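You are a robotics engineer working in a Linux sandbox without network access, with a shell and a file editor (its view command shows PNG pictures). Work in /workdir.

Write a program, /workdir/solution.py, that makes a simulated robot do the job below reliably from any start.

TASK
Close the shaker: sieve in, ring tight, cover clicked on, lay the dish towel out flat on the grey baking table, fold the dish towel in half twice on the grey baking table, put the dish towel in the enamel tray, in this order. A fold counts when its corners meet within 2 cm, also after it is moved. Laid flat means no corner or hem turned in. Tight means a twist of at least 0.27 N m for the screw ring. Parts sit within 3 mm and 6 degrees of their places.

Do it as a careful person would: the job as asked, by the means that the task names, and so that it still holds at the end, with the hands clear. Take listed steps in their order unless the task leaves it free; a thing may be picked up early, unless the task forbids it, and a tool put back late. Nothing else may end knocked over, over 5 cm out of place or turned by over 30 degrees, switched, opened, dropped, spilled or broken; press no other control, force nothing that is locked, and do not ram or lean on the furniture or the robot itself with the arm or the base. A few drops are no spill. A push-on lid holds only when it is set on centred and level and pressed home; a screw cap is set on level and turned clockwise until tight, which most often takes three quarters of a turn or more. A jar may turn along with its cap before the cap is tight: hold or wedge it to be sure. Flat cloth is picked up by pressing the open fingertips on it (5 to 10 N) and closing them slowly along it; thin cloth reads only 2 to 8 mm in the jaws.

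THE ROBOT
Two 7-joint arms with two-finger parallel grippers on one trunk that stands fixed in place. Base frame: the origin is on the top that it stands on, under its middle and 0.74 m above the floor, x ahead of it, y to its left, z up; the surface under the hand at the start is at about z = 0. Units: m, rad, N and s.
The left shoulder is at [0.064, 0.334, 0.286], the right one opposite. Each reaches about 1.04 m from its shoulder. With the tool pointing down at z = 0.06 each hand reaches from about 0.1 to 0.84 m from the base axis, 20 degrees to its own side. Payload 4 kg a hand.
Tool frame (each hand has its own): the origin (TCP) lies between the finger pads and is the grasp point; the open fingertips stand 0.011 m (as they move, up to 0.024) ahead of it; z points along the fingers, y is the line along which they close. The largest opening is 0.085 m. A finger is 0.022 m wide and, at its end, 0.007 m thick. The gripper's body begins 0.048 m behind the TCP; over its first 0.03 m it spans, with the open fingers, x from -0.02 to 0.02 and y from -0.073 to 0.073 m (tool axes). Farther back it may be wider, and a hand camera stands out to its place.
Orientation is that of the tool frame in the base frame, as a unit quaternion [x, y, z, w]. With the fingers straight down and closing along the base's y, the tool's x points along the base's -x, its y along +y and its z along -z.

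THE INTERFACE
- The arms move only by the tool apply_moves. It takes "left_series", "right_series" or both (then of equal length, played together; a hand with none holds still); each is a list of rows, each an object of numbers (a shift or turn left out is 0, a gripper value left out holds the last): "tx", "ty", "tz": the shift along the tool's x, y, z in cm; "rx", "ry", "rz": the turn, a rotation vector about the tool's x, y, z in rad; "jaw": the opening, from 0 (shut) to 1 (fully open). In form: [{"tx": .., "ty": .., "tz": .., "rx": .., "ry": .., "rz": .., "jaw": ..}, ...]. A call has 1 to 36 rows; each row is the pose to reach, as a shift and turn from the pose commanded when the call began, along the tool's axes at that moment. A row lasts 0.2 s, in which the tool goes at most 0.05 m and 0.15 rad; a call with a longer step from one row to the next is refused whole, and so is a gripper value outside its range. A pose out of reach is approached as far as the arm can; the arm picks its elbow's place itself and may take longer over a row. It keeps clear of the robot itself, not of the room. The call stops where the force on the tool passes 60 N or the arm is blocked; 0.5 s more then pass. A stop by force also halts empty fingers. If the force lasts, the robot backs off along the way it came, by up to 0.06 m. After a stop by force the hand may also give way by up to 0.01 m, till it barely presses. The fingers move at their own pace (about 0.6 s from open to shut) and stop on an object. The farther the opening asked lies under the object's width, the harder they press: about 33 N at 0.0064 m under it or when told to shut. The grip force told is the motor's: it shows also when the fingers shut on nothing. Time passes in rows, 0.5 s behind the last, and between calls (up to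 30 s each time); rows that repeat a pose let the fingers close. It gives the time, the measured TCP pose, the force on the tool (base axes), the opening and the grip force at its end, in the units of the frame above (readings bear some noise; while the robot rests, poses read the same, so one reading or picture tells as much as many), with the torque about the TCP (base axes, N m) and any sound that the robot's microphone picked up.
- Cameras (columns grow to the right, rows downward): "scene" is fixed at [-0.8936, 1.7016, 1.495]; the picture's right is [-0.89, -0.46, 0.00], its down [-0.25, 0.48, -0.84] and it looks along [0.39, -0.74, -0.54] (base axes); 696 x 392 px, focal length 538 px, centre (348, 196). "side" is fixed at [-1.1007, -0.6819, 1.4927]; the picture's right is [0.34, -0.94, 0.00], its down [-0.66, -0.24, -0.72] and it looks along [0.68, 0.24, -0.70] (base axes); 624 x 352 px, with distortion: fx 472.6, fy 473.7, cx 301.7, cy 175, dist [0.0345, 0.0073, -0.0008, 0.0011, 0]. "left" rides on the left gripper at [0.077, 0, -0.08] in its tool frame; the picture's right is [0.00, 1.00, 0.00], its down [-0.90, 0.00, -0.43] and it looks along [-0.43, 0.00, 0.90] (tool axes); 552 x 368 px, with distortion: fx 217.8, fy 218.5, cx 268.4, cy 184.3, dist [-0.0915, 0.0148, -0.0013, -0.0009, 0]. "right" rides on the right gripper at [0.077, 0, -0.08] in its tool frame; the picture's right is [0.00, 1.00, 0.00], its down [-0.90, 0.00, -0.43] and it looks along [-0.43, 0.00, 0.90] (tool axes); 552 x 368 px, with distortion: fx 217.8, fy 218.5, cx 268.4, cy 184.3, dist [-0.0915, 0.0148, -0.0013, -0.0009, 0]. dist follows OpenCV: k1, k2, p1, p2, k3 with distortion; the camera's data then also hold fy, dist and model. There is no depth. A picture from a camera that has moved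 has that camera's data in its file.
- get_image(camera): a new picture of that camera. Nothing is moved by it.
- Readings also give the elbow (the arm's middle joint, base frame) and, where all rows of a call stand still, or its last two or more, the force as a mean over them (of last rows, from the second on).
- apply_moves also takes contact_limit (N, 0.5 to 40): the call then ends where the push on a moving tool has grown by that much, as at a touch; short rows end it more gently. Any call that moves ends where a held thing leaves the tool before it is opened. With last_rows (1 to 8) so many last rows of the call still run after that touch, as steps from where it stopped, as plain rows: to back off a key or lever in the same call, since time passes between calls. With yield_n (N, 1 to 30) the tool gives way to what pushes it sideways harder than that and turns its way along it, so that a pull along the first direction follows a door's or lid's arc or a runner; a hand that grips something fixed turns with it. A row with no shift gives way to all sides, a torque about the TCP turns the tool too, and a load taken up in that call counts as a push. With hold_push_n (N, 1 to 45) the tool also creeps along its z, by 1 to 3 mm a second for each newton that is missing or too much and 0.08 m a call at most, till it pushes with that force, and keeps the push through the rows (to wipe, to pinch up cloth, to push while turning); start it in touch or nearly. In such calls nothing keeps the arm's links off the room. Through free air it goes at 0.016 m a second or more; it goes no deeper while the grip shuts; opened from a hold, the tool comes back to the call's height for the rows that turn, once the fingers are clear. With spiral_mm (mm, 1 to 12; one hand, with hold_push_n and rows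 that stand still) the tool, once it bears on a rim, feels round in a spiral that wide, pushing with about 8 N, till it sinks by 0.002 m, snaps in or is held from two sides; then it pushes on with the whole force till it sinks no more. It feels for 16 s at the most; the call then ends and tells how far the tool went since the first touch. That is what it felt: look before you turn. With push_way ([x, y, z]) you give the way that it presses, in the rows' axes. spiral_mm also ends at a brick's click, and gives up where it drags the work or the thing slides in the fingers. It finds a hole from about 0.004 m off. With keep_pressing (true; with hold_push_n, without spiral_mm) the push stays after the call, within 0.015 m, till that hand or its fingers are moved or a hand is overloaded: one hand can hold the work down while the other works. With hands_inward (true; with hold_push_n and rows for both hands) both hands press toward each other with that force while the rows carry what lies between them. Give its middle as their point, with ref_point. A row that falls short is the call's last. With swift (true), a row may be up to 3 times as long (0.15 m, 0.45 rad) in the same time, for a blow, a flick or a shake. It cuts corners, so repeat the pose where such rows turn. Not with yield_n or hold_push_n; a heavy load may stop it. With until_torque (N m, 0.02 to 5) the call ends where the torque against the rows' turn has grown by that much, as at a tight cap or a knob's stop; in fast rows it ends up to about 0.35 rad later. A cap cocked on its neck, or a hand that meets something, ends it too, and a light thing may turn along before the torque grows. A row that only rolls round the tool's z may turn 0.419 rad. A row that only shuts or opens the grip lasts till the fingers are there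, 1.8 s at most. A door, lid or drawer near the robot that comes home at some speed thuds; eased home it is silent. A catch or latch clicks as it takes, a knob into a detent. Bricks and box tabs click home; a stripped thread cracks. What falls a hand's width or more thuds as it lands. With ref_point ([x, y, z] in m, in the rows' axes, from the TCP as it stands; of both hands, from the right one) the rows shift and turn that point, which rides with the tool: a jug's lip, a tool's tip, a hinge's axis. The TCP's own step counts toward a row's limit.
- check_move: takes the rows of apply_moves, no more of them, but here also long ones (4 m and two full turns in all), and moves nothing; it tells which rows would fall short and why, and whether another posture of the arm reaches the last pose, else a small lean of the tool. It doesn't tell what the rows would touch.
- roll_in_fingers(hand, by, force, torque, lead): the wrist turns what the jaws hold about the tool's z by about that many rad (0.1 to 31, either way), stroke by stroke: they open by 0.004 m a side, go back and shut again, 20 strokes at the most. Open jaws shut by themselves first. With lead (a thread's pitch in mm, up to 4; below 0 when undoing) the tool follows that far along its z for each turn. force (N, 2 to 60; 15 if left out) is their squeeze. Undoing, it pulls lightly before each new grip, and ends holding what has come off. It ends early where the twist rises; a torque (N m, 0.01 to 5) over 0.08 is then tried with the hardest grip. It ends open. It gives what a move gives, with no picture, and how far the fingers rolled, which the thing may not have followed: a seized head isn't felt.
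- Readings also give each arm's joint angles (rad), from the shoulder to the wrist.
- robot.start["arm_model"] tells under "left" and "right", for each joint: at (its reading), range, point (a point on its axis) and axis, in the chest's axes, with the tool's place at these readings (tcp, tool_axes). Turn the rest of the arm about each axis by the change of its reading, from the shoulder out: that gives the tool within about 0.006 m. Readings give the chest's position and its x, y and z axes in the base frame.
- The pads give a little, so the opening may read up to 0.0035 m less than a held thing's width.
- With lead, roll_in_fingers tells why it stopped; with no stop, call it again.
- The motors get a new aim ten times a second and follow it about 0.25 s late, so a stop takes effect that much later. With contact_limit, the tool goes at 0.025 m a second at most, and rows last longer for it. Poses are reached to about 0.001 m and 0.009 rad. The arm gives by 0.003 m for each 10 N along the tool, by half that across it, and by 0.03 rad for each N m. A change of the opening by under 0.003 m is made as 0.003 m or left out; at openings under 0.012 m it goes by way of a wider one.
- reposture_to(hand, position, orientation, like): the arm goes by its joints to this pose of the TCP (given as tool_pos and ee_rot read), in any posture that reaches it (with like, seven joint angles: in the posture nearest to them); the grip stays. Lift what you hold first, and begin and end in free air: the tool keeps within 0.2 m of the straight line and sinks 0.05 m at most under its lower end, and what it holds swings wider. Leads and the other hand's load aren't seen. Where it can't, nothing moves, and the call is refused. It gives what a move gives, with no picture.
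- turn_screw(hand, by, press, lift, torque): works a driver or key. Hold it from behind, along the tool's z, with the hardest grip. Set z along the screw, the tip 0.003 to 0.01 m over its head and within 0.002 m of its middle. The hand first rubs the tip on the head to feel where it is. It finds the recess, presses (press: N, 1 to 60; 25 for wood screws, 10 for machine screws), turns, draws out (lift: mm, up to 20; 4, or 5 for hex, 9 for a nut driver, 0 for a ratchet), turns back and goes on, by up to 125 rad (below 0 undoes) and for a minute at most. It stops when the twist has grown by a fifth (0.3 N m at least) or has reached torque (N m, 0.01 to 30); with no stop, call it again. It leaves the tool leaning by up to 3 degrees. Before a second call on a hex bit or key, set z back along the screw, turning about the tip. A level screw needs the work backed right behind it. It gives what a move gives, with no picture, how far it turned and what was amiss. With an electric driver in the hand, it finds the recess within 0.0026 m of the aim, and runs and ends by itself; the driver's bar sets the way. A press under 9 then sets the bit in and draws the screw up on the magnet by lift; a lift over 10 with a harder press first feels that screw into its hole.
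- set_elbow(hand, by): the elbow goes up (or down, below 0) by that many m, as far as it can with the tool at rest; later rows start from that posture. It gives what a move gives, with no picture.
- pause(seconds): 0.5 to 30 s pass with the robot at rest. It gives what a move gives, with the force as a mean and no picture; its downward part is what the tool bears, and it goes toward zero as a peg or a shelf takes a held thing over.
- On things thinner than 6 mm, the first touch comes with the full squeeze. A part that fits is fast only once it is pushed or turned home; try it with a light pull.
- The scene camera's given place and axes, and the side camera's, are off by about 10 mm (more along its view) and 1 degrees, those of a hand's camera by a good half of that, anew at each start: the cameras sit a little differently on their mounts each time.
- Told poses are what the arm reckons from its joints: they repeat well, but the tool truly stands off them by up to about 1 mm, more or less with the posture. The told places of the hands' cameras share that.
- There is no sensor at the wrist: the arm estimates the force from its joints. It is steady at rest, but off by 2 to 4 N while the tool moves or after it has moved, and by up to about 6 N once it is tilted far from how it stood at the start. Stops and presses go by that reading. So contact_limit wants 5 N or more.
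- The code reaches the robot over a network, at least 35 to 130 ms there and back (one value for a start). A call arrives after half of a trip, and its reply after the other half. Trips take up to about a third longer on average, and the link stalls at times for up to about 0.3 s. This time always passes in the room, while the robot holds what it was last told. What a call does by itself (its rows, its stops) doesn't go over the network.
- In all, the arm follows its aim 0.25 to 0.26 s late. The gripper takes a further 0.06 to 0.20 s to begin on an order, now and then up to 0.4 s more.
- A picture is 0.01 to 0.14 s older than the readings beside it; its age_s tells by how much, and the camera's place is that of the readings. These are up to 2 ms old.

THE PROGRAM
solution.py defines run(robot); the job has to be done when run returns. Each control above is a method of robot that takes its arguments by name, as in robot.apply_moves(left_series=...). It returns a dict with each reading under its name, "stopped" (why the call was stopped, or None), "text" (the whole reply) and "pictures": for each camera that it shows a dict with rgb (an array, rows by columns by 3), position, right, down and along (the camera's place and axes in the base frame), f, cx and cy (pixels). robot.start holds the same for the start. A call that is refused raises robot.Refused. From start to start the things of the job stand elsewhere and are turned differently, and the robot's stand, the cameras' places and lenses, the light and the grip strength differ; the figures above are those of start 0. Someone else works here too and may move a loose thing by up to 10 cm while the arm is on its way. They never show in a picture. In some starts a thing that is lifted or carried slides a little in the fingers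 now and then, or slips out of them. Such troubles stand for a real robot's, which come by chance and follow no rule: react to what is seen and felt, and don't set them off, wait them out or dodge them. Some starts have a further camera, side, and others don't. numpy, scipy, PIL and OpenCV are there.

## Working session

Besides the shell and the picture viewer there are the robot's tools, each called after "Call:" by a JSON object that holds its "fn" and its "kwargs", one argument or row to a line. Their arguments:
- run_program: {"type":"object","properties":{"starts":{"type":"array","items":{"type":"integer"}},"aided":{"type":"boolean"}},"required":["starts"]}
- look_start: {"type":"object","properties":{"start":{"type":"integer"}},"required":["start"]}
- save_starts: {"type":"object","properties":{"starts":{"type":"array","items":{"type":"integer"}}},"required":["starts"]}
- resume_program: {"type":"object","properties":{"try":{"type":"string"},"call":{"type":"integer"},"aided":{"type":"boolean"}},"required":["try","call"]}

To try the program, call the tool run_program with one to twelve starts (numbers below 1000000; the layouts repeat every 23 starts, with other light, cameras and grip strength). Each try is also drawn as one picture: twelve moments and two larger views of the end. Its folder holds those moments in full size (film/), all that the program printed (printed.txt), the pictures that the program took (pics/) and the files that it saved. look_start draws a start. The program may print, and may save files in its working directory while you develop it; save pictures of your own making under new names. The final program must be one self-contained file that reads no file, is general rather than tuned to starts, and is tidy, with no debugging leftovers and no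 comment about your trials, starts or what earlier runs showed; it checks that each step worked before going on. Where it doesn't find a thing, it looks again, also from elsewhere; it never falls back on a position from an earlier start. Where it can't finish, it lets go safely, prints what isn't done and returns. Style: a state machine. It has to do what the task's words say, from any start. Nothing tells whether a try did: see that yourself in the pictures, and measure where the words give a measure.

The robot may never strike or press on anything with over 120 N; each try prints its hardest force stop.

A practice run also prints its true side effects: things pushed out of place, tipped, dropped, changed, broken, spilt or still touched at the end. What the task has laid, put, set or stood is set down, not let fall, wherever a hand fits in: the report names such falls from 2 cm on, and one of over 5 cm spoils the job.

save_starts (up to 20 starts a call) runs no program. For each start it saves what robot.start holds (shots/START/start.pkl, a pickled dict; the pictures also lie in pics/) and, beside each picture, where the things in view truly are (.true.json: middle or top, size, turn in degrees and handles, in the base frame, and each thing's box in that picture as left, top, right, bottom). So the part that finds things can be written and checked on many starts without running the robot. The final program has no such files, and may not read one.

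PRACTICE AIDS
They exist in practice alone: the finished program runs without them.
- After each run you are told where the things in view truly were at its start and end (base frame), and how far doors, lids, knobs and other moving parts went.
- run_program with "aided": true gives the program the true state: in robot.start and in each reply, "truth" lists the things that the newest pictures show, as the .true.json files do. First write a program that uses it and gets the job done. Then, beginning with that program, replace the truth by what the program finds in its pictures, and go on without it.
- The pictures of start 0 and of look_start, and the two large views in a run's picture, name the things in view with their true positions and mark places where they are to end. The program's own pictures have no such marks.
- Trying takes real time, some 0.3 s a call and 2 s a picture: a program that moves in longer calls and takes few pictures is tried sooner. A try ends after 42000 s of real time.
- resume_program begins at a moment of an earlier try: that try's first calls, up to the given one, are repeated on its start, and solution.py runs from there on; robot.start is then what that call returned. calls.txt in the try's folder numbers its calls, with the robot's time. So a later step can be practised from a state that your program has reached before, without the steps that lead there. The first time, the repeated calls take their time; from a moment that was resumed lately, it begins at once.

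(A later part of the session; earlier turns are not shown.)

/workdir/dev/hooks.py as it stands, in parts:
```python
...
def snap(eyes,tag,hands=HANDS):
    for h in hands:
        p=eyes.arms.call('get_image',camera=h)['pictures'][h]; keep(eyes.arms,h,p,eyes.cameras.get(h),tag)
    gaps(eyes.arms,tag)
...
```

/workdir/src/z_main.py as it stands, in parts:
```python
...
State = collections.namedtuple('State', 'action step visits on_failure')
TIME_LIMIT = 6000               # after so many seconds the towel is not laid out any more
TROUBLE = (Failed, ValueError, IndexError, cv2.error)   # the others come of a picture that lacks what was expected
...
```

```bash
cd /workdir; cat src/c_parts.py src/e_sight.py | grep -v '# DEV$'
```

```text
# ---------------------------------------------------------------- the board and the shaker's parts

BOARD_TOP = 0.012


class Board:
    """The wooden board under the shaker. Its outline also serves to calibrate the hand cameras."""

    def __init__(self, values):
        self.values = values
        self.centre, self.axes, self.half = vec(*values[:2], 0), turned(Z * values[2]), np.array(values[3:5])

    def beyond(self, points):
        """How far points lie outside the board (below 0: inside), and the way out."""
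        local = ((points - self.centre) @ self.axes)[..., :2]
        corner = 0.012
        excess = np.abs(local) - self.half + corner
        way = np.where((excess > 0).any(axis=-1, keepdims=True), unit(np.maximum(excess, 0)),
                       excess == excess.max(axis=-1, keepdims=True)) * np.sign(local)
        distance = norm(np.maximum(excess, 0)) + np.minimum(excess.max(axis=-1), 0) - corner
        return distance, way @ self.axes[:, :2].T

    def outline(self, view):
        points, tangents = [], []
        for quarter in range(4):
            out, along = (self.axes @ turned(Z * quarter * PI / 2)).T[:2]
            depth, span = self.half[quarter % 2], self.half[1 - quarter % 2] - 0.018
            middle = self.centre + out * depth
            height = 0.001 if (view.told - middle) @ out > 0 else BOARD_TOP - 0.001
            points.append(middle + Z * height + np.linspace(-span, span, 30)[:, None] * along)
            tangents.append(np.tile(along, (30, 1)))
        return np.concatenate(points), np.concatenate(tangents), np.ones(120, bool)

    @staticmethod
    def rough(view):
        """The board as the largest wood-coloured patch on the table, or None."""
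        wood = (view.yellowness > 0.3) & (view.redness > 0.08) & (view.redness < view.yellowness)
        for patch in blobs(cv2.morphologyEx(wood.astype(np.uint8), cv2.MORPH_OPEN, np.ones((3, 3))), 40)[:3]:
            points = view.on_plane(pixels_of(patch), BOARD_TOP)[:, :2].astype(np.float32)
            centre, size, angle = cv2.minAreaRect(points)
            if 0.1 < min(size) and max(size) < 0.35 and -0.1 < centre[0] < WALL_X and WALL_Y < centre[1] < 0.5:
                return Board(vec(*centre, math.radians(angle), size[0] / 2, size[1] / 2))
        return None


def calibrate(views, board=None):
    """Fit the mount of the views' camera, and the board unless it is given, to the board's outline."""
    camera = views[0].camera
    start = board or next((b for b in map(Board.rough, views) if b), None)
    if start is None:
        raise Failed('the board is not in view')

    def outline(values, view):
        camera.mount = values[:6]
        return Board(values[6:]).outline(view)

    def prior(values):
        return np.r_[values[:6] / ([0.01] * 3 + [0.02] * 3), (values[6:] - start.values) * (1e5 if board else 10)]

    sights = [(v, v.yellowness.clip(0, 0.5), v.clear(margin=12)) for v in views]
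    values, share = fit_outline(np.r_[camera.mount, start.values], outline, sights, (16, 8, 4, 2), prior, 0.06)
    sights = [(v, v.colour[..., 2].copy(), v.clear(margin=5)) for v in views]
    values, share = fit_outline(values, outline, sights, (2, 1.5), prior, 0.03)
    camera.mount = values[:6]
    if share < 0.5:
        camera.mount = np.zeros(6)
        raise Failed("the board's outline does not fit")
    return Board(values[6:])


class Part:
    """A round part. Its pose is the middle of its underside and its axis.

    rims: (radius, height) of the circles that show as edges; foot: radius it stands on;
    grip: (width, height of the fingertips); lands, seat: its underside's height over the can's, set on and driven home."""

    def __init__(self, name, radius, height, rims, foot, grip=None, lands=0, seat=0):
        self.name, self.radius, self.height, self.rims = name, radius, height, rims
        self.foot, self.grip, self.lands, self.seat = foot, grip, lands, seat

    def resting(self, board, points):
        """The poses in which the part lies at these places: on the board, on the table or across the edge."""
        beyond, way = board.beyond(points)
        tilt = np.full(beyond.shape, 0.4)
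        for _ in range(6):
            span = self.foot + (beyond - self.height / 2 * np.sin(tilt)) / np.cos(tilt)
            tilt = np.arcsin(np.clip(BOARD_TOP / np.maximum(span, 1e-3), 0, 0.6))
        tilt = np.where((beyond > 0) & (beyond < self.foot) & (self is not CAN), tilt, 0)[..., None]
        axis = Z * np.cos(tilt) + way * np.sin(tilt)
        height = np.where(beyond[..., None] <= 0, BOARD_TOP, self.foot * np.sin(tilt))
        return (points - axis * self.height / 2) * [1, 1, 0] + Z * height, axis

    def slack(self, board, base):
        """How far the height and the tilt of a resting part may differ from what its place suggests."""
        on_edge = -0.007 < board.beyond(base)[0] < self.foot + 0.005 and self is not CAN
        return (0.004, 0.15) if on_edge else (0.001, 0.003)

    def circle(self, base, axis, radius, height, count):
        """Points and tangents of a circle round the axis; base and axis may be arrays of poses."""
        first = unit(np.cross(Y, axis))[..., None, :]
        second = np.cross(axis[..., None, :], first)
        angles = np.linspace(0, 2 * PI, count, endpoint=False)[:, None]
        radial = first * np.cos(angles) + second * np.sin(angles)
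        return (base + axis * height)[..., None, :] + radial * radius, second * np.cos(angles) - first * np.sin(angles)

    def solid(self, base, axis):
        return np.concatenate([self.circle(base, axis, self.radius, h, 12)[0] for h in (0, self.height)])

    def outline(self, base, axis, view, count=48):
        """The part's rim; of two rims, what lies outside the other as the view sees it."""
        circles = [self.circle(base, axis, radius, height, count) for radius, height in self.rims]
        shows = [np.ones(points.shape[:-1], bool) for points, _ in circles]
        for own, other in ((0, 1), (1, 0)) if len(circles) == 2 else ():
            points, (radius, height) = circles[own][0], self.rims[other]
            sight = view.place - points
            rise = (height - self.rims[own][1]) / np.maximum((sight * axis[..., None, :]).sum(axis=-1), 1e-3)
            shows[own] = norm(points + sight * rise[..., None] - (base + axis * height)[..., None, :]) > radius + 0.0005
        return (*(np.concatenate(both, axis=-2) for both in zip(*circles)), np.concatenate(shows, axis=-1))

    def image(self, view):
        return view.colour[..., 1].copy() if self is RING else view.colour

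    def looks(self, base, axis, view):
        """How well the colours inside the outline suit the part, from 0 to 1."""
        radius = {RING: 0.026, CAN: 0.025}.get(self, 0.6 * self.rims[0][0])
        pixels = view.project(self.circle(base, axis, radius, self.height, 8)[0])
        red, yellow, level = (sample(image, pixels) for image in (view.redness, view.yellowness, view.level))
        if self is RING:
            return np.clip((red - np.maximum(yellow, 0) - 0.2) / 0.3, 0, 1).mean(axis=-1)
        suits = np.clip((0.35 - np.abs(yellow) - np.abs(red)) / 0.15, 0, 1)
        if self is COVER:
            suits = suits * np.clip((level - 0.4) / 0.5, 0, 1) * np.clip(1.3 - 6 * level.std(axis=-1), 0, 1)[..., None]
        if self is SIEVE:
            suits = suits * np.clip((1.3 - level) / 0.5, 0.2, 1) * np.clip(level / 0.15, 0, 1)
        return suits.mean(axis=-1)

    def evidence(self, bases, axes, views, solids=()):
        """For each pose, how well the pictures bear it out, from 0 to 1."""
        total = weight = 0
        for view in views:
            points, along, shows = self.outline(bases, axes, view, 20)
            pixels, normals = edge_normals(view, points, along)
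            shows = shows * sample(view.clear(solids), pixels)
            image = cv2.GaussianBlur(self.image(view), (0, 0), 0.8)
            fall = sample(image, pixels - 1.5 * normals) - sample(image, pixels + 1.5 * normals)
            contrast = np.maximum(fall, 0) if self is RING else norm(fall)
            total += (contrast / (contrast + 0.1) * shows).sum(axis=-1) * self.looks(bases, axes, view)
            weight += shows.sum(axis=-1)
        return total / (weight + 6)

    def fit(self, base, axis, views, solids=(), reaches=(3, 2, 1.5), slack=(0.005, 0.1)):
        """Refine a pose; slack is how far its height and its tilt may be off. Also tells the share of edges found."""
        def pose(values):
            return values[:3], unit(axis + vec(*values[3:] * 10, 0))

        def prior(values):
            return (values - np.r_[base, 0, 0]) / [0.02, 0.02, slack[0], slack[1] / 10, slack[1] / 10] * 2

        values, share = fit_outline(np.r_[base, 0, 0], lambda v, view: self.outline(*pose(v), view),
                                    [(v, self.image(v), v.clear(solids)) for v in views], reaches, prior)
        return (*pose(values), share)


CAN = Part('can', 0.028, 0.085, [(0.0263, 0.085)], 0.028)
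SIEVE = Part('sieve', 0.026, 0.019, [(0.02, 0.018), (0.026, 0.0073)], 0.023, (0.040, 0.0102), 0.079, 0.079)
RING = Part('ring', 0.0305, 0.015, [(0.0302, 0.0138)], 0.0305, (0.061, 0.002), 0.079, 0.075)
COVER = Part('cover', 0.0245, 0.013, [(0.0241, 0.0122)], 0.0245, (0.049, 0.0025), 0.0955, 0.0895)
PARTS = (SIEVE, RING, COVER)


def grid(centre, reach, step):
    offsets = np.arange(-reach, reach + step / 2, step)
    return np.stack(np.meshgrid(centre[0] + offsets, centre[1] + offsets, [0.0]), axis=-1).reshape(-1, 3)


def search(part, views, bases, axes, slack, solids=()):
    """The pose near one of these that the pictures bear out best, and how well, from 0 to 1."""
    likely = sum(part.looks(bases, axes, view) for view in views) > 0.3 * len(views)
    bases, axes, found = bases[likely], axes[likely], []
    scores = part.evidence(bases, axes, views, solids) if likely.any() else np.zeros(1)
    while len(found) < 4 and scores.max() > max([0.25] + [score for score, _ in found]):
        best = scores.argmax()
        base, axis, share = part.fit(bases[best], axes[best], views, solids, slack=slack(bases[best]))
        found.append((scores[best] * share, (base, axis)))
        scores[norm(bases - bases[best]) < 0.015] = 0
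    return max(found, key=lambda fit: fit[0], default=(0, None))


# ---------------------------------------------------------------- seeing the towel and the tray

LONG, SHORT = 0.49, 0.337       # the towel's sides
CHECK = 0.035                   # from one of its stripes to the next
Tip = collections.namedtuple('Tip', 'place out angle')
Corner = collections.namedtuple('Corner', 'tip height blunt lack')


def disc(radius):
    return cv2.getStructuringElement(cv2.MORPH_ELLIPSE, (2 * radius + 1,) * 2)


def skew(corners):
    """How far a four-sided shape leans: the shift of its second end, toward the robot, against the first."""
    sides = np.roll(corners, -1, axis=0) - corners
    return (sides[0] - sides[2]) @ unit(sides[1] - sides[3]) / 2


def dye(view):
    """How much of the towel's red each pixel shows; wood and enamel, which are yellow too, show none."""
    return view.redness - np.maximum(view.yellowness, 0) * 0.8


class Plan:
    """Views joined into a map of a level plane, with a pixel to the millimetre (rows along x, columns along y)."""

    def __init__(self, views, centre, reach, solids=(), height=0.002):
        self.origin = vec(centre[0] - reach[0], centre[1] - reach[1], height)
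        cells = np.moveaxis(np.mgrid[:int(2000 * reach[0]), :int(2000 * reach[1])], 0, -1)
        points = self.world(cells)
        self.dye, self.level, self.yellow, best = (np.zeros(cells.shape[:2], np.float32) for _ in range(4))
        for view in views:
            coarse = view.project(self.world(np.moveaxis(np.mgrid[1.5:len(cells):4, 1.5:cells.shape[1]:4], 0, -1)))
            pixels = cv2.resize(coarse.astype(np.float32), None, fx=4, fy=4)[:len(cells), :cells.shape[1]]
            pixels = np.pad(pixels, [(0, n - m) for n, m in zip(cells.shape, pixels.shape)], 'edge')
            sharpness = (sample(view.clear(solids, 4), pixels) > 0.99) * (view.place[2] - height) / norm(points - view.place) ** 3
            better = sharpness > best
            for target, image in ((self.dye, dye(view)), (self.level, view.level), (self.yellow, view.yellowness)):
                target[better] = sample(image, pixels)[better]
            best = np.maximum(best, sharpness)
        self.seen = best > 0

    def world(self, cells):
        return self.origin + np.concatenate([cells * 0.001, np.zeros(np.shape(cells)[:-1] + (1,))], axis=-1)

    def at(self, image, points):
        return sample(image.astype(np.float32), (points - self.origin)[..., 1::-1] * 1000)

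    def grain(self, points, way):
        """How well the checks round these points run along and across a direction, from -1 to 1."""
        smooth = cv2.GaussianBlur(self.dye, (0, 0), 1.5)
        slope = (cv2.Sobel(smooth, -1, 0, 1) + 1j * cv2.Sobel(smooth, -1, 1, 0)) * np.exp(-1j * heading(way))
        power = np.abs(slope) ** 2 * cv2.erode(self.seen.astype(np.uint8), disc(5))
        fit, misfit = (self.at(cv2.blur(power * wave(4 * np.angle(slope)), (36, 36)), points) for wave in (np.cos, np.sin))
        return fit / (np.hypot(fit, misfit) + 1e-3)

    def towel(self):
        """The cells that the towel covers: its checks, with the pale stripes between them closed."""
        dyed = self.dye > np.maximum(0.1, 0.45 * cv2.dilate(self.dye, disc(3)))
        dyed = cv2.morphologyEx(dyed.astype(np.uint8), cv2.MORPH_OPEN, np.ones((3, 3)))
        dyed &= cv2.dilate((self.dye > 0.45).astype(np.uint8), disc(16))
        patches = blobs(cv2.morphologyEx(dyed, cv2.MORPH_CLOSE, disc(9)), 6000)
        if not patches:
            raise Failed('the towel is not in view')
        return patches[0]


class Outline:
    """The edge of the towel on a plan, as points in order round it."""

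    def __init__(self, plan):
        self.plan, self.mask = plan, plan.towel()
        cells = max(cv2.findContours(self.mask.astype(np.uint8), cv2.RETR_EXTERNAL, cv2.CHAIN_APPROX_NONE)[0], key=len)
        self.area, cells = cv2.contourArea(cells) * 1e-6, cells[:, 0, ::-1]
        self.points = plan.world(cells) * [1, 1, 0]
        self.true = cv2.erode(plan.seen.astype(np.uint8), disc(4), borderValue=0)[tuple(cells.T)] > 0
        self.centre = plan.world(np.argwhere(self.mask).mean(axis=0)) * [1, 1, 0]

    def line(self, start, end):
        """The straight piece of edge near a stretch: a point on it, and its direction."""
        along = unit(end - start)
        offsets = self.points[self.true] - start
        near = (0 < offsets @ along) & (offsets @ along < norm(end - start)) & (np.abs(offsets @ np.cross(Z, along)) < 0.02)
        if near.sum() < 25:
            raise Failed("the towel's edge is not in view")
        dx, dy, x, y = cv2.fitLine((offsets[near, :2] * 1000).astype(np.float32), cv2.DIST_L1, 0, 0.01, 0.01).ravel()
        return start + vec(x, y, 0) / 1000, vec(dx, dy, 0) * np.sign(vec(dx, dy, 0) @ along)

    def corner(self, tip, first, second, stretch):
        """Where the edges that leave a tip in about these directions meet, as judged from a stretch of them."""
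        for _ in range(2):
            (p, first), (q, second) = (self.line(tip + way * stretch[0], tip + way * stretch[1]) for way in (first, second))
            if abs(first @ second) > 0.9:
                raise Failed('the towel has no corner there')
            tip = p + first * np.linalg.solve(np.c_[first[:2], -second[:2]], (q - p)[:2])[0]
        return tip

    def tips(self):
        """Where the outline comes to a point: the place, the way it points and its angle."""
        ring, found = gaussian_filter1d(self.points, 3, axis=0, mode='wrap'), []
        back, ahead = (unit(np.roll(ring, shift, axis=0) - ring) for shift in (26, -26))
        angles, out = np.arccos(np.clip((back * ahead).sum(axis=1), -1, 1)), -unit(back + ahead)
        convex = self.plan.at(self.mask, ring - out * 0.01) > self.plan.at(self.mask, ring + out * 0.01)
        angles[~convex | ~minimum_filter1d(self.true, 21, mode='wrap')] = PI
        for i in np.flatnonzero((angles == minimum_filter1d(angles, 51, mode='wrap')) & (angles < 2.5)):
            found.append(Tip(self.points[i], out[i], angles[i]))
        return found

    def long_hem(self, usable, shunned, least):
        """The two tips that are likeliest to be the ends of an uncovered long hem; None if none score at least this.

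        Tips near the shunned places are second choice.
        """
        found = []
        for first, second in itertools.combinations(filter(usable, self.tips()), 2):
            way, length = second.place - first.place, norm(second.place - first.place)
            if LONG - 0.075 < length < LONG + 0.025:
                line, inside = first.place + np.linspace(0.08, 0.92, 16)[:, None] * way, unit(np.cross(Z, way))
                inside *= np.sign(inside @ (self.centre - first.place))
                straight = self.plan.grain(line + inside * 0.028, way).mean()
                bare = 1 - self.plan.at(self.mask, line - inside * 0.02).mean()
                blunt = sum(max(0, tip.angle - 1.75) for tip in (first, second))
                score = straight + 0.5 * bare - blunt - 6 * abs(length - LONG)
                dislike = 0.3 * sum(norm(tip.place - place) < 0.08 for tip in (first, second) for place in shunned)
                if score > least:
                    found.append((score - dislike, [first, second]))
        return max(found, key=lambda hem: hem[0])[1] if found else None

    def corners(self, stretch):
        """The corners of a four-sided towel, anticlockwise, beginning with a long side that runs toward +y or +x."""
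        centre, size, angle = cv2.minAreaRect((self.points[:, :2] * 1000).astype(np.float32))
        along = turned(Z * (math.radians(angle) + PI / 2 * (size[1] > size[0])))[:, 0]
        along *= np.sign(along @ (0.5, 1, 0))
        across = np.cross(Z, along)
        return np.array([self.corner((vec(*centre, 0) + along * a * max(size) / 2 + across * b * min(size) / 2) / 1000,
                                     -along * a, -across * b, stretch) for a, b in ((-1, -1), (1, -1), (1, 1), (-1, 1))])

    def bluntness(self, corners):
        return np.array([norm(self.points - corner).min() for corner in corners])

    def rectangle(self, long, short, slack, stretch=(0.022, 0.11)):
        """The corners, if the towel is a straight-sided rectangle of this size within the slack; else None."""
        try:
            corners = self.corners(stretch)
        except Failed:
            return None
        sides = np.roll(corners, -1, axis=0) - corners
        points = self.points[self.true & (norm(self.points[:, None] - corners).min(axis=1) > 0.05)]
        bulge = np.abs(np.einsum('psk,sk->ps', points[:, None] - corners, unit(np.cross(Z, sides)))).min(axis=1).max()
        return corners if max(*np.abs(norm(sides) - (long, short) * 2), bulge, abs(skew(corners)) / 2) < slack else None

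    def stripe_phase(self, start, end):
        """Where the stripes lie against the edge between two corners, as a complex number."""
        along, depths, phase = unit(end - start), np.arange(-0.02, 0.1, 0.0005), 0
        edge = start + np.arange(0.04, norm(end - start) - 0.04, 0.001)[:, None] * along
        dyed = self.plan.at(self.plan.dye, edge[:, None] + depths[:, None] * np.cross(Z, along))
        for first in range(0, len(edge) - 70, 35):
            profile = dyed[first:first + 70].mean(axis=0)
            depth = depths - depths[np.argmax(profile > 0.2 * profile[depths > 0.03].mean())]
            phase += (profile * (np.abs(depth - 0.006 - CHECK) < CHECK)) @ np.exp(2j * PI * depth / CHECK)
        return phase

    def pale_hems(self, corners):
        """Whether the flat towel ends in a pale stripe along its far and along its left side; opposite hems differ."""
        phases = np.array([self.stripe_phase(*side) for side in zip(corners, np.roll(corners, -1, axis=0))])
        return (phases[[0, 1]] * phases[[2, 3]].conj()).imag > 0


def cloth_near(view, corner, out, solids):
    """The cloth that a close view shows round a corner: how far each point lies ahead of it along `out`, and aside."""
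    ahead, aside = np.mgrid[-0.06:0.03:0.0005, -0.06:0.06:0.0005]
    pixels = view.project(corner + Z * 0.001 + ahead[..., None] * out + aside[..., None] * np.cross(Z, out))
    seen = sample(view.clear(solids), pixels) > 0.99
    near = cv2.dilate((sample(dye(view), pixels) > 0.4).astype(np.uint8), disc(24)) > 0
    warmth = sample(view.redness + view.yellowness, pixels)
    if (seen & ~near).any():
        warmth -= np.median(warmth[seen & ~near])
    cloth = (warmth > np.maximum(0.1, 0.4 * cv2.dilate(warmth, disc(3)))) & near & seen
    cloth = cv2.morphologyEx(cloth.astype(np.uint8), cv2.MORPH_OPEN, disc(2))
    for patch in blobs(cv2.morphologyEx(cloth, cv2.MORPH_CLOSE, disc(10))):
        return ahead[patch], aside[patch]
    raise Failed("the towel's corner is not in view")


def apex(ahead, aside):
    """Where the right angle lies that just takes in the cloth at a corner: how far ahead, and aside."""
    end = ahead > ahead.max() - 0.016
    first, second = (ahead + aside)[end].max(), (ahead - aside)[end].max()
    return vec(first + second, first - second) / 2


def stack_corners(view, corner, ways, pale, solids, shortest):
    """The corners that show in a stack: the two outermost and the top layer's. Also how smooth the top layer lies.

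    The checks repeat, so a top layer that seems to fall short by more than `shortest` is taken to curl up at the edge.
    """
    out = unit(ways.sum(axis=0)) * -1
    ahead, aside = cloth_near(view, corner, out, solids)
    picks = [np.argmax(ahead + slant * aside - (ahead < ahead.max() - 0.03)) for slant in (-0.42, 0.42)]
    *outer, tip = corner + np.array([*np.c_[ahead, aside][picks], apex(ahead, aside)]) @ [out, np.cross(Z, out)]
    top, match = top_corner(view, at_height(tip, 2 * corner[2]), ways, pale)
    top -= CHECK * (ways @ (top - tip) > shortest) @ ways
    return np.array([top, *outer])[:, :2], match


def top_corner(view, corner, ways, pale):
    """The corner of a stack's top layer by its checks, and how well the worst patch of them matches a smooth towel's.

    The ways lead inward from its long hem and from its short one; pale tells which of them end in a pale stripe.
    """
    def best(image, pattern):
        _, score, _, (column, row) = cv2.minMaxLoc(cv2.matchTemplate(image, pattern, cv2.TM_CCOEFF_NORMED))
        return score, row, column

    depths, cells, dyed = np.arange(5, 85) * 0.001, np.moveaxis(np.mgrid[-7:115, -7:115], 0, -1) * 0.001, dye(view)
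    checks = np.outer(*[np.clip(np.abs(wrapped(depths - stripe, CHECK)) / 0.003 - 1.43, 0, 1)
                        for stripe in np.where(pale, 0.003, (0.024, 0.03))]).astype(np.float32)
    frames = [ways @ turned(Z * yaw) for yaw in np.arange(-0.2, 0.21, 0.04)]
    maps = [sample(dyed, view.project(corner + cells @ frame)) for frame in frames]
    (_, row, column), turn = max((best(seen[4:-4, 4:-4], checks), turn) for turn, seen in enumerate(maps))
    patches = np.array([best(maps[turn][row + i:, column + j:][:40, :40], checks[i:i + 32, j:j + 32])
                        for i in (0, 24, 48) for j in (0, 24, 48)])
    return corner + (patches[0, 1:] + (row - 12, column - 12)) * 0.001 @ frames[turn], patches[:, 0].min()


class Tray:
    """The enamel tray, found as a rectangle of its size that is creamier than the table."""

    HALF, RIM = vec(0.155, 0.125), 0.028

    def __init__(self, views):
        plan, cell = Plan(views, (0.2, -0.62), (0.264, 0.3), height=self.RIM), 3
        cream = np.clip((cv2.blur(plan.yellow, (5, 5)) - np.percentile(plan.yellow[plan.seen], 40)) / 0.025 - 1, -1, 1)
        votes = (cream * (plan.seen & ~cv2.dilate((plan.dye > 0.15).astype(np.uint8), disc(12)).astype(bool)))[::cell, ::cell]
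        grid, fits = np.moveaxis(np.mgrid[-80:81, -80:81], 0, -1) * cell * 0.001, []
        for yaw in np.radians(np.arange(-90, 90, 2)):
            beyond = (np.abs(grid @ turned(Z * yaw)[:2, :2]) - self.HALF).max(axis=-1)
            band = (np.clip(-beyond / 0.002, -1, 1) * (np.abs(beyond) < 0.03)).astype(np.float32)
            score = cv2.filter2D(votes, -1, band, borderType=cv2.BORDER_CONSTANT) / np.abs(band).sum()
            fits.append((score.max(), yaw, np.array(np.unravel_index(score.argmax(), score.shape))))
        score, yaw, place = max(fits, key=lambda fit: fit[0])
        self.centre, self.axes = plan.world(place * cell) * [1, 1, 0], turned(Z * yaw)
        if score < 0.45:
            raise Failed('the tray is not in view')

    def beyond(self, points):
        """How far points lie outside the rim (below 0: inside)."""
        return (np.abs((points - self.centre) @ self.axes)[..., :2] - self.HALF).max(axis=-1)


def red_patch(view, solids=()):
    """Where the towel lies as one view shows it, as points of the table; None if it does not show."""
    red = cv2.morphologyEx(((dye(view) > 0.45) * view.clear(solids)).astype(np.uint8), cv2.MORPH_OPEN, np.ones((2, 2)))
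    for patch in blobs(cv2.morphologyEx(red, cv2.MORPH_CLOSE, disc(6)), 300)[:2]:
        points = view.on_plane(pixels_of(patch), 0.02) * [1, 1, 0]
        x, y, _ = np.median(points, axis=0)
        if -0.07 < x < WALL_X and WALL_Y < y < 0.47:
            return points
    return None
```

```bash
cd /workdir; for r in 145 143 112; do for d in runs/${r}_*; do [ -f $d/log.txt ] && echo $d $(stat -c '%w' $d | cut -c12-19) $(stat -c '%y' $d/log.txt | cut -c12-19) $(stat -c '%y' $d/calls.txt | cut -c12-19) $(grep STATE $d/log.txt | tail -1) $(tail -1 $d/calls.txt | cut -c1-40); done; done
```

```text
runs/145_start420 03:55:43 04:18:19 00:00:00 STATE inspect tray call 314 t 534.5 319 544.8 s apply_moves
runs/145_start421 03:55:41 04:39:01 00:00:00 STATE inspect corners call 656 t 1000.9 656 1001.0 s get_image
runs/145_start422 03:55:25 04:00:37 00:00:00 STATE cover call 149 t 237.1 149 237.1 s apply_moves
runs/145_start423 03:55:27 04:41:42 00:00:00 STATE inspect call 656 t 1012.1 656 1012.1 s apply_moves
runs/145_start424 03:55:26 04:51:56 00:00:00 STATE inspect call 573 t 1009.6 573 1009.6 s apply_moves
runs/145_start425 03:55:42 04:02:56 00:00:00 STATE sieve call 272 t 324.9 271 324.9 s apply_moves
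runs/145_start426 03:55:39 04:26:14 00:00:00 STATE inspect tray call 474 t 736.9 479 746.7 s apply_moves
runs/145_start427 03:55:26 04:20:37 00:00:00 STATE inspect tray call 356 t 596.9 361 606.9 s apply_moves
runs/145_start428 03:55:42 04:41:25 00:00:00 STATE inspect call 621 t 1007.0 621 1007.0 s apply_moves
runs/145_start429 03:55:27 04:41:09 00:00:00 STATE inspect call 643 t 1035.9 643 1036.0 s get_image
runs/145_start430 03:55:25 04:42:31 00:00:00 STATE inspect call 636 t 1006.4 636 1006.4 s apply_moves
runs/145_start431 03:55:42 04:46:27 00:00:00 STATE inspect call 633 t 1044.9 633 1045.1 s get_image
runs/143_start200 03:14:07 03:44:15 00:00:00 STATE inspect call 400 t 616.3 400 616.3 s apply_moves
runs/143_start201 03:13:51 03:44:45 00:00:00 STATE inspect call 327 t 567.9 327 567.9 s apply_moves
runs/143_start202 03:14:08 03:41:44 00:00:00 STATE inspect call 355 t 603.0 355 603.2 s get_image
runs/143_start203 03:13:52 03:40:03 00:00:00 STATE inspect call 352 t 566.9 352 566.9 s apply_moves
runs/143_start204 03:14:09 03:43:34 00:00:00 STATE inspect call 354 t 578.9 354 578.9 s apply_moves
runs/143_start205 03:13:50 03:40:18 00:00:00 STATE inspect corners call 370 t 562.2 370 562.3 s get_image
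runs/143_start206 03:14:07 03:41:15 00:00:00 STATE inspect call 356 t 563.5 356 563.5 s apply_moves
runs/143_start207 03:14:05 03:41:02 00:00:00 STATE inspect call 381 t 627.0 381 627.0 s apply_moves
runs/143_start208 03:13:51 03:43:35 00:00:00 STATE inspect call 353 t 574.3 353 574.3 s apply_moves
runs/143_start209 03:13:53 03:38:58 00:00:00 STATE inspect call 346 t 560.6 346 560.6 s apply_moves
runs/143_start210 03:13:51 03:40:10 00:00:00 STATE inspect call 381 t 567.0 381 567.0 s apply_moves
runs/143_start211 03:14:09 03:46:09 00:00:00 STATE inspect call 381 t 632.2 381 632.2 s apply_moves
```

```bash
cd /workdir; sed -i 's/^TIME_LIMIT = 6000 /TIME_LIMIT = 2600 /' src/z_main.py; python3 dev/build.py final; python3 dev/lint.py; grep -n "TIME_LIMIT =" solution.py; grep -c "DEV\|say(\|snap(\|pickle\|truth" solution.py; wc -l solution.py; cp solution.py /tmp/final_147.py
```

```text
unused: []
1905:TIME_LIMIT = 2600               # after so many seconds the towel is not laid out any more
0
2133 solution.py
```

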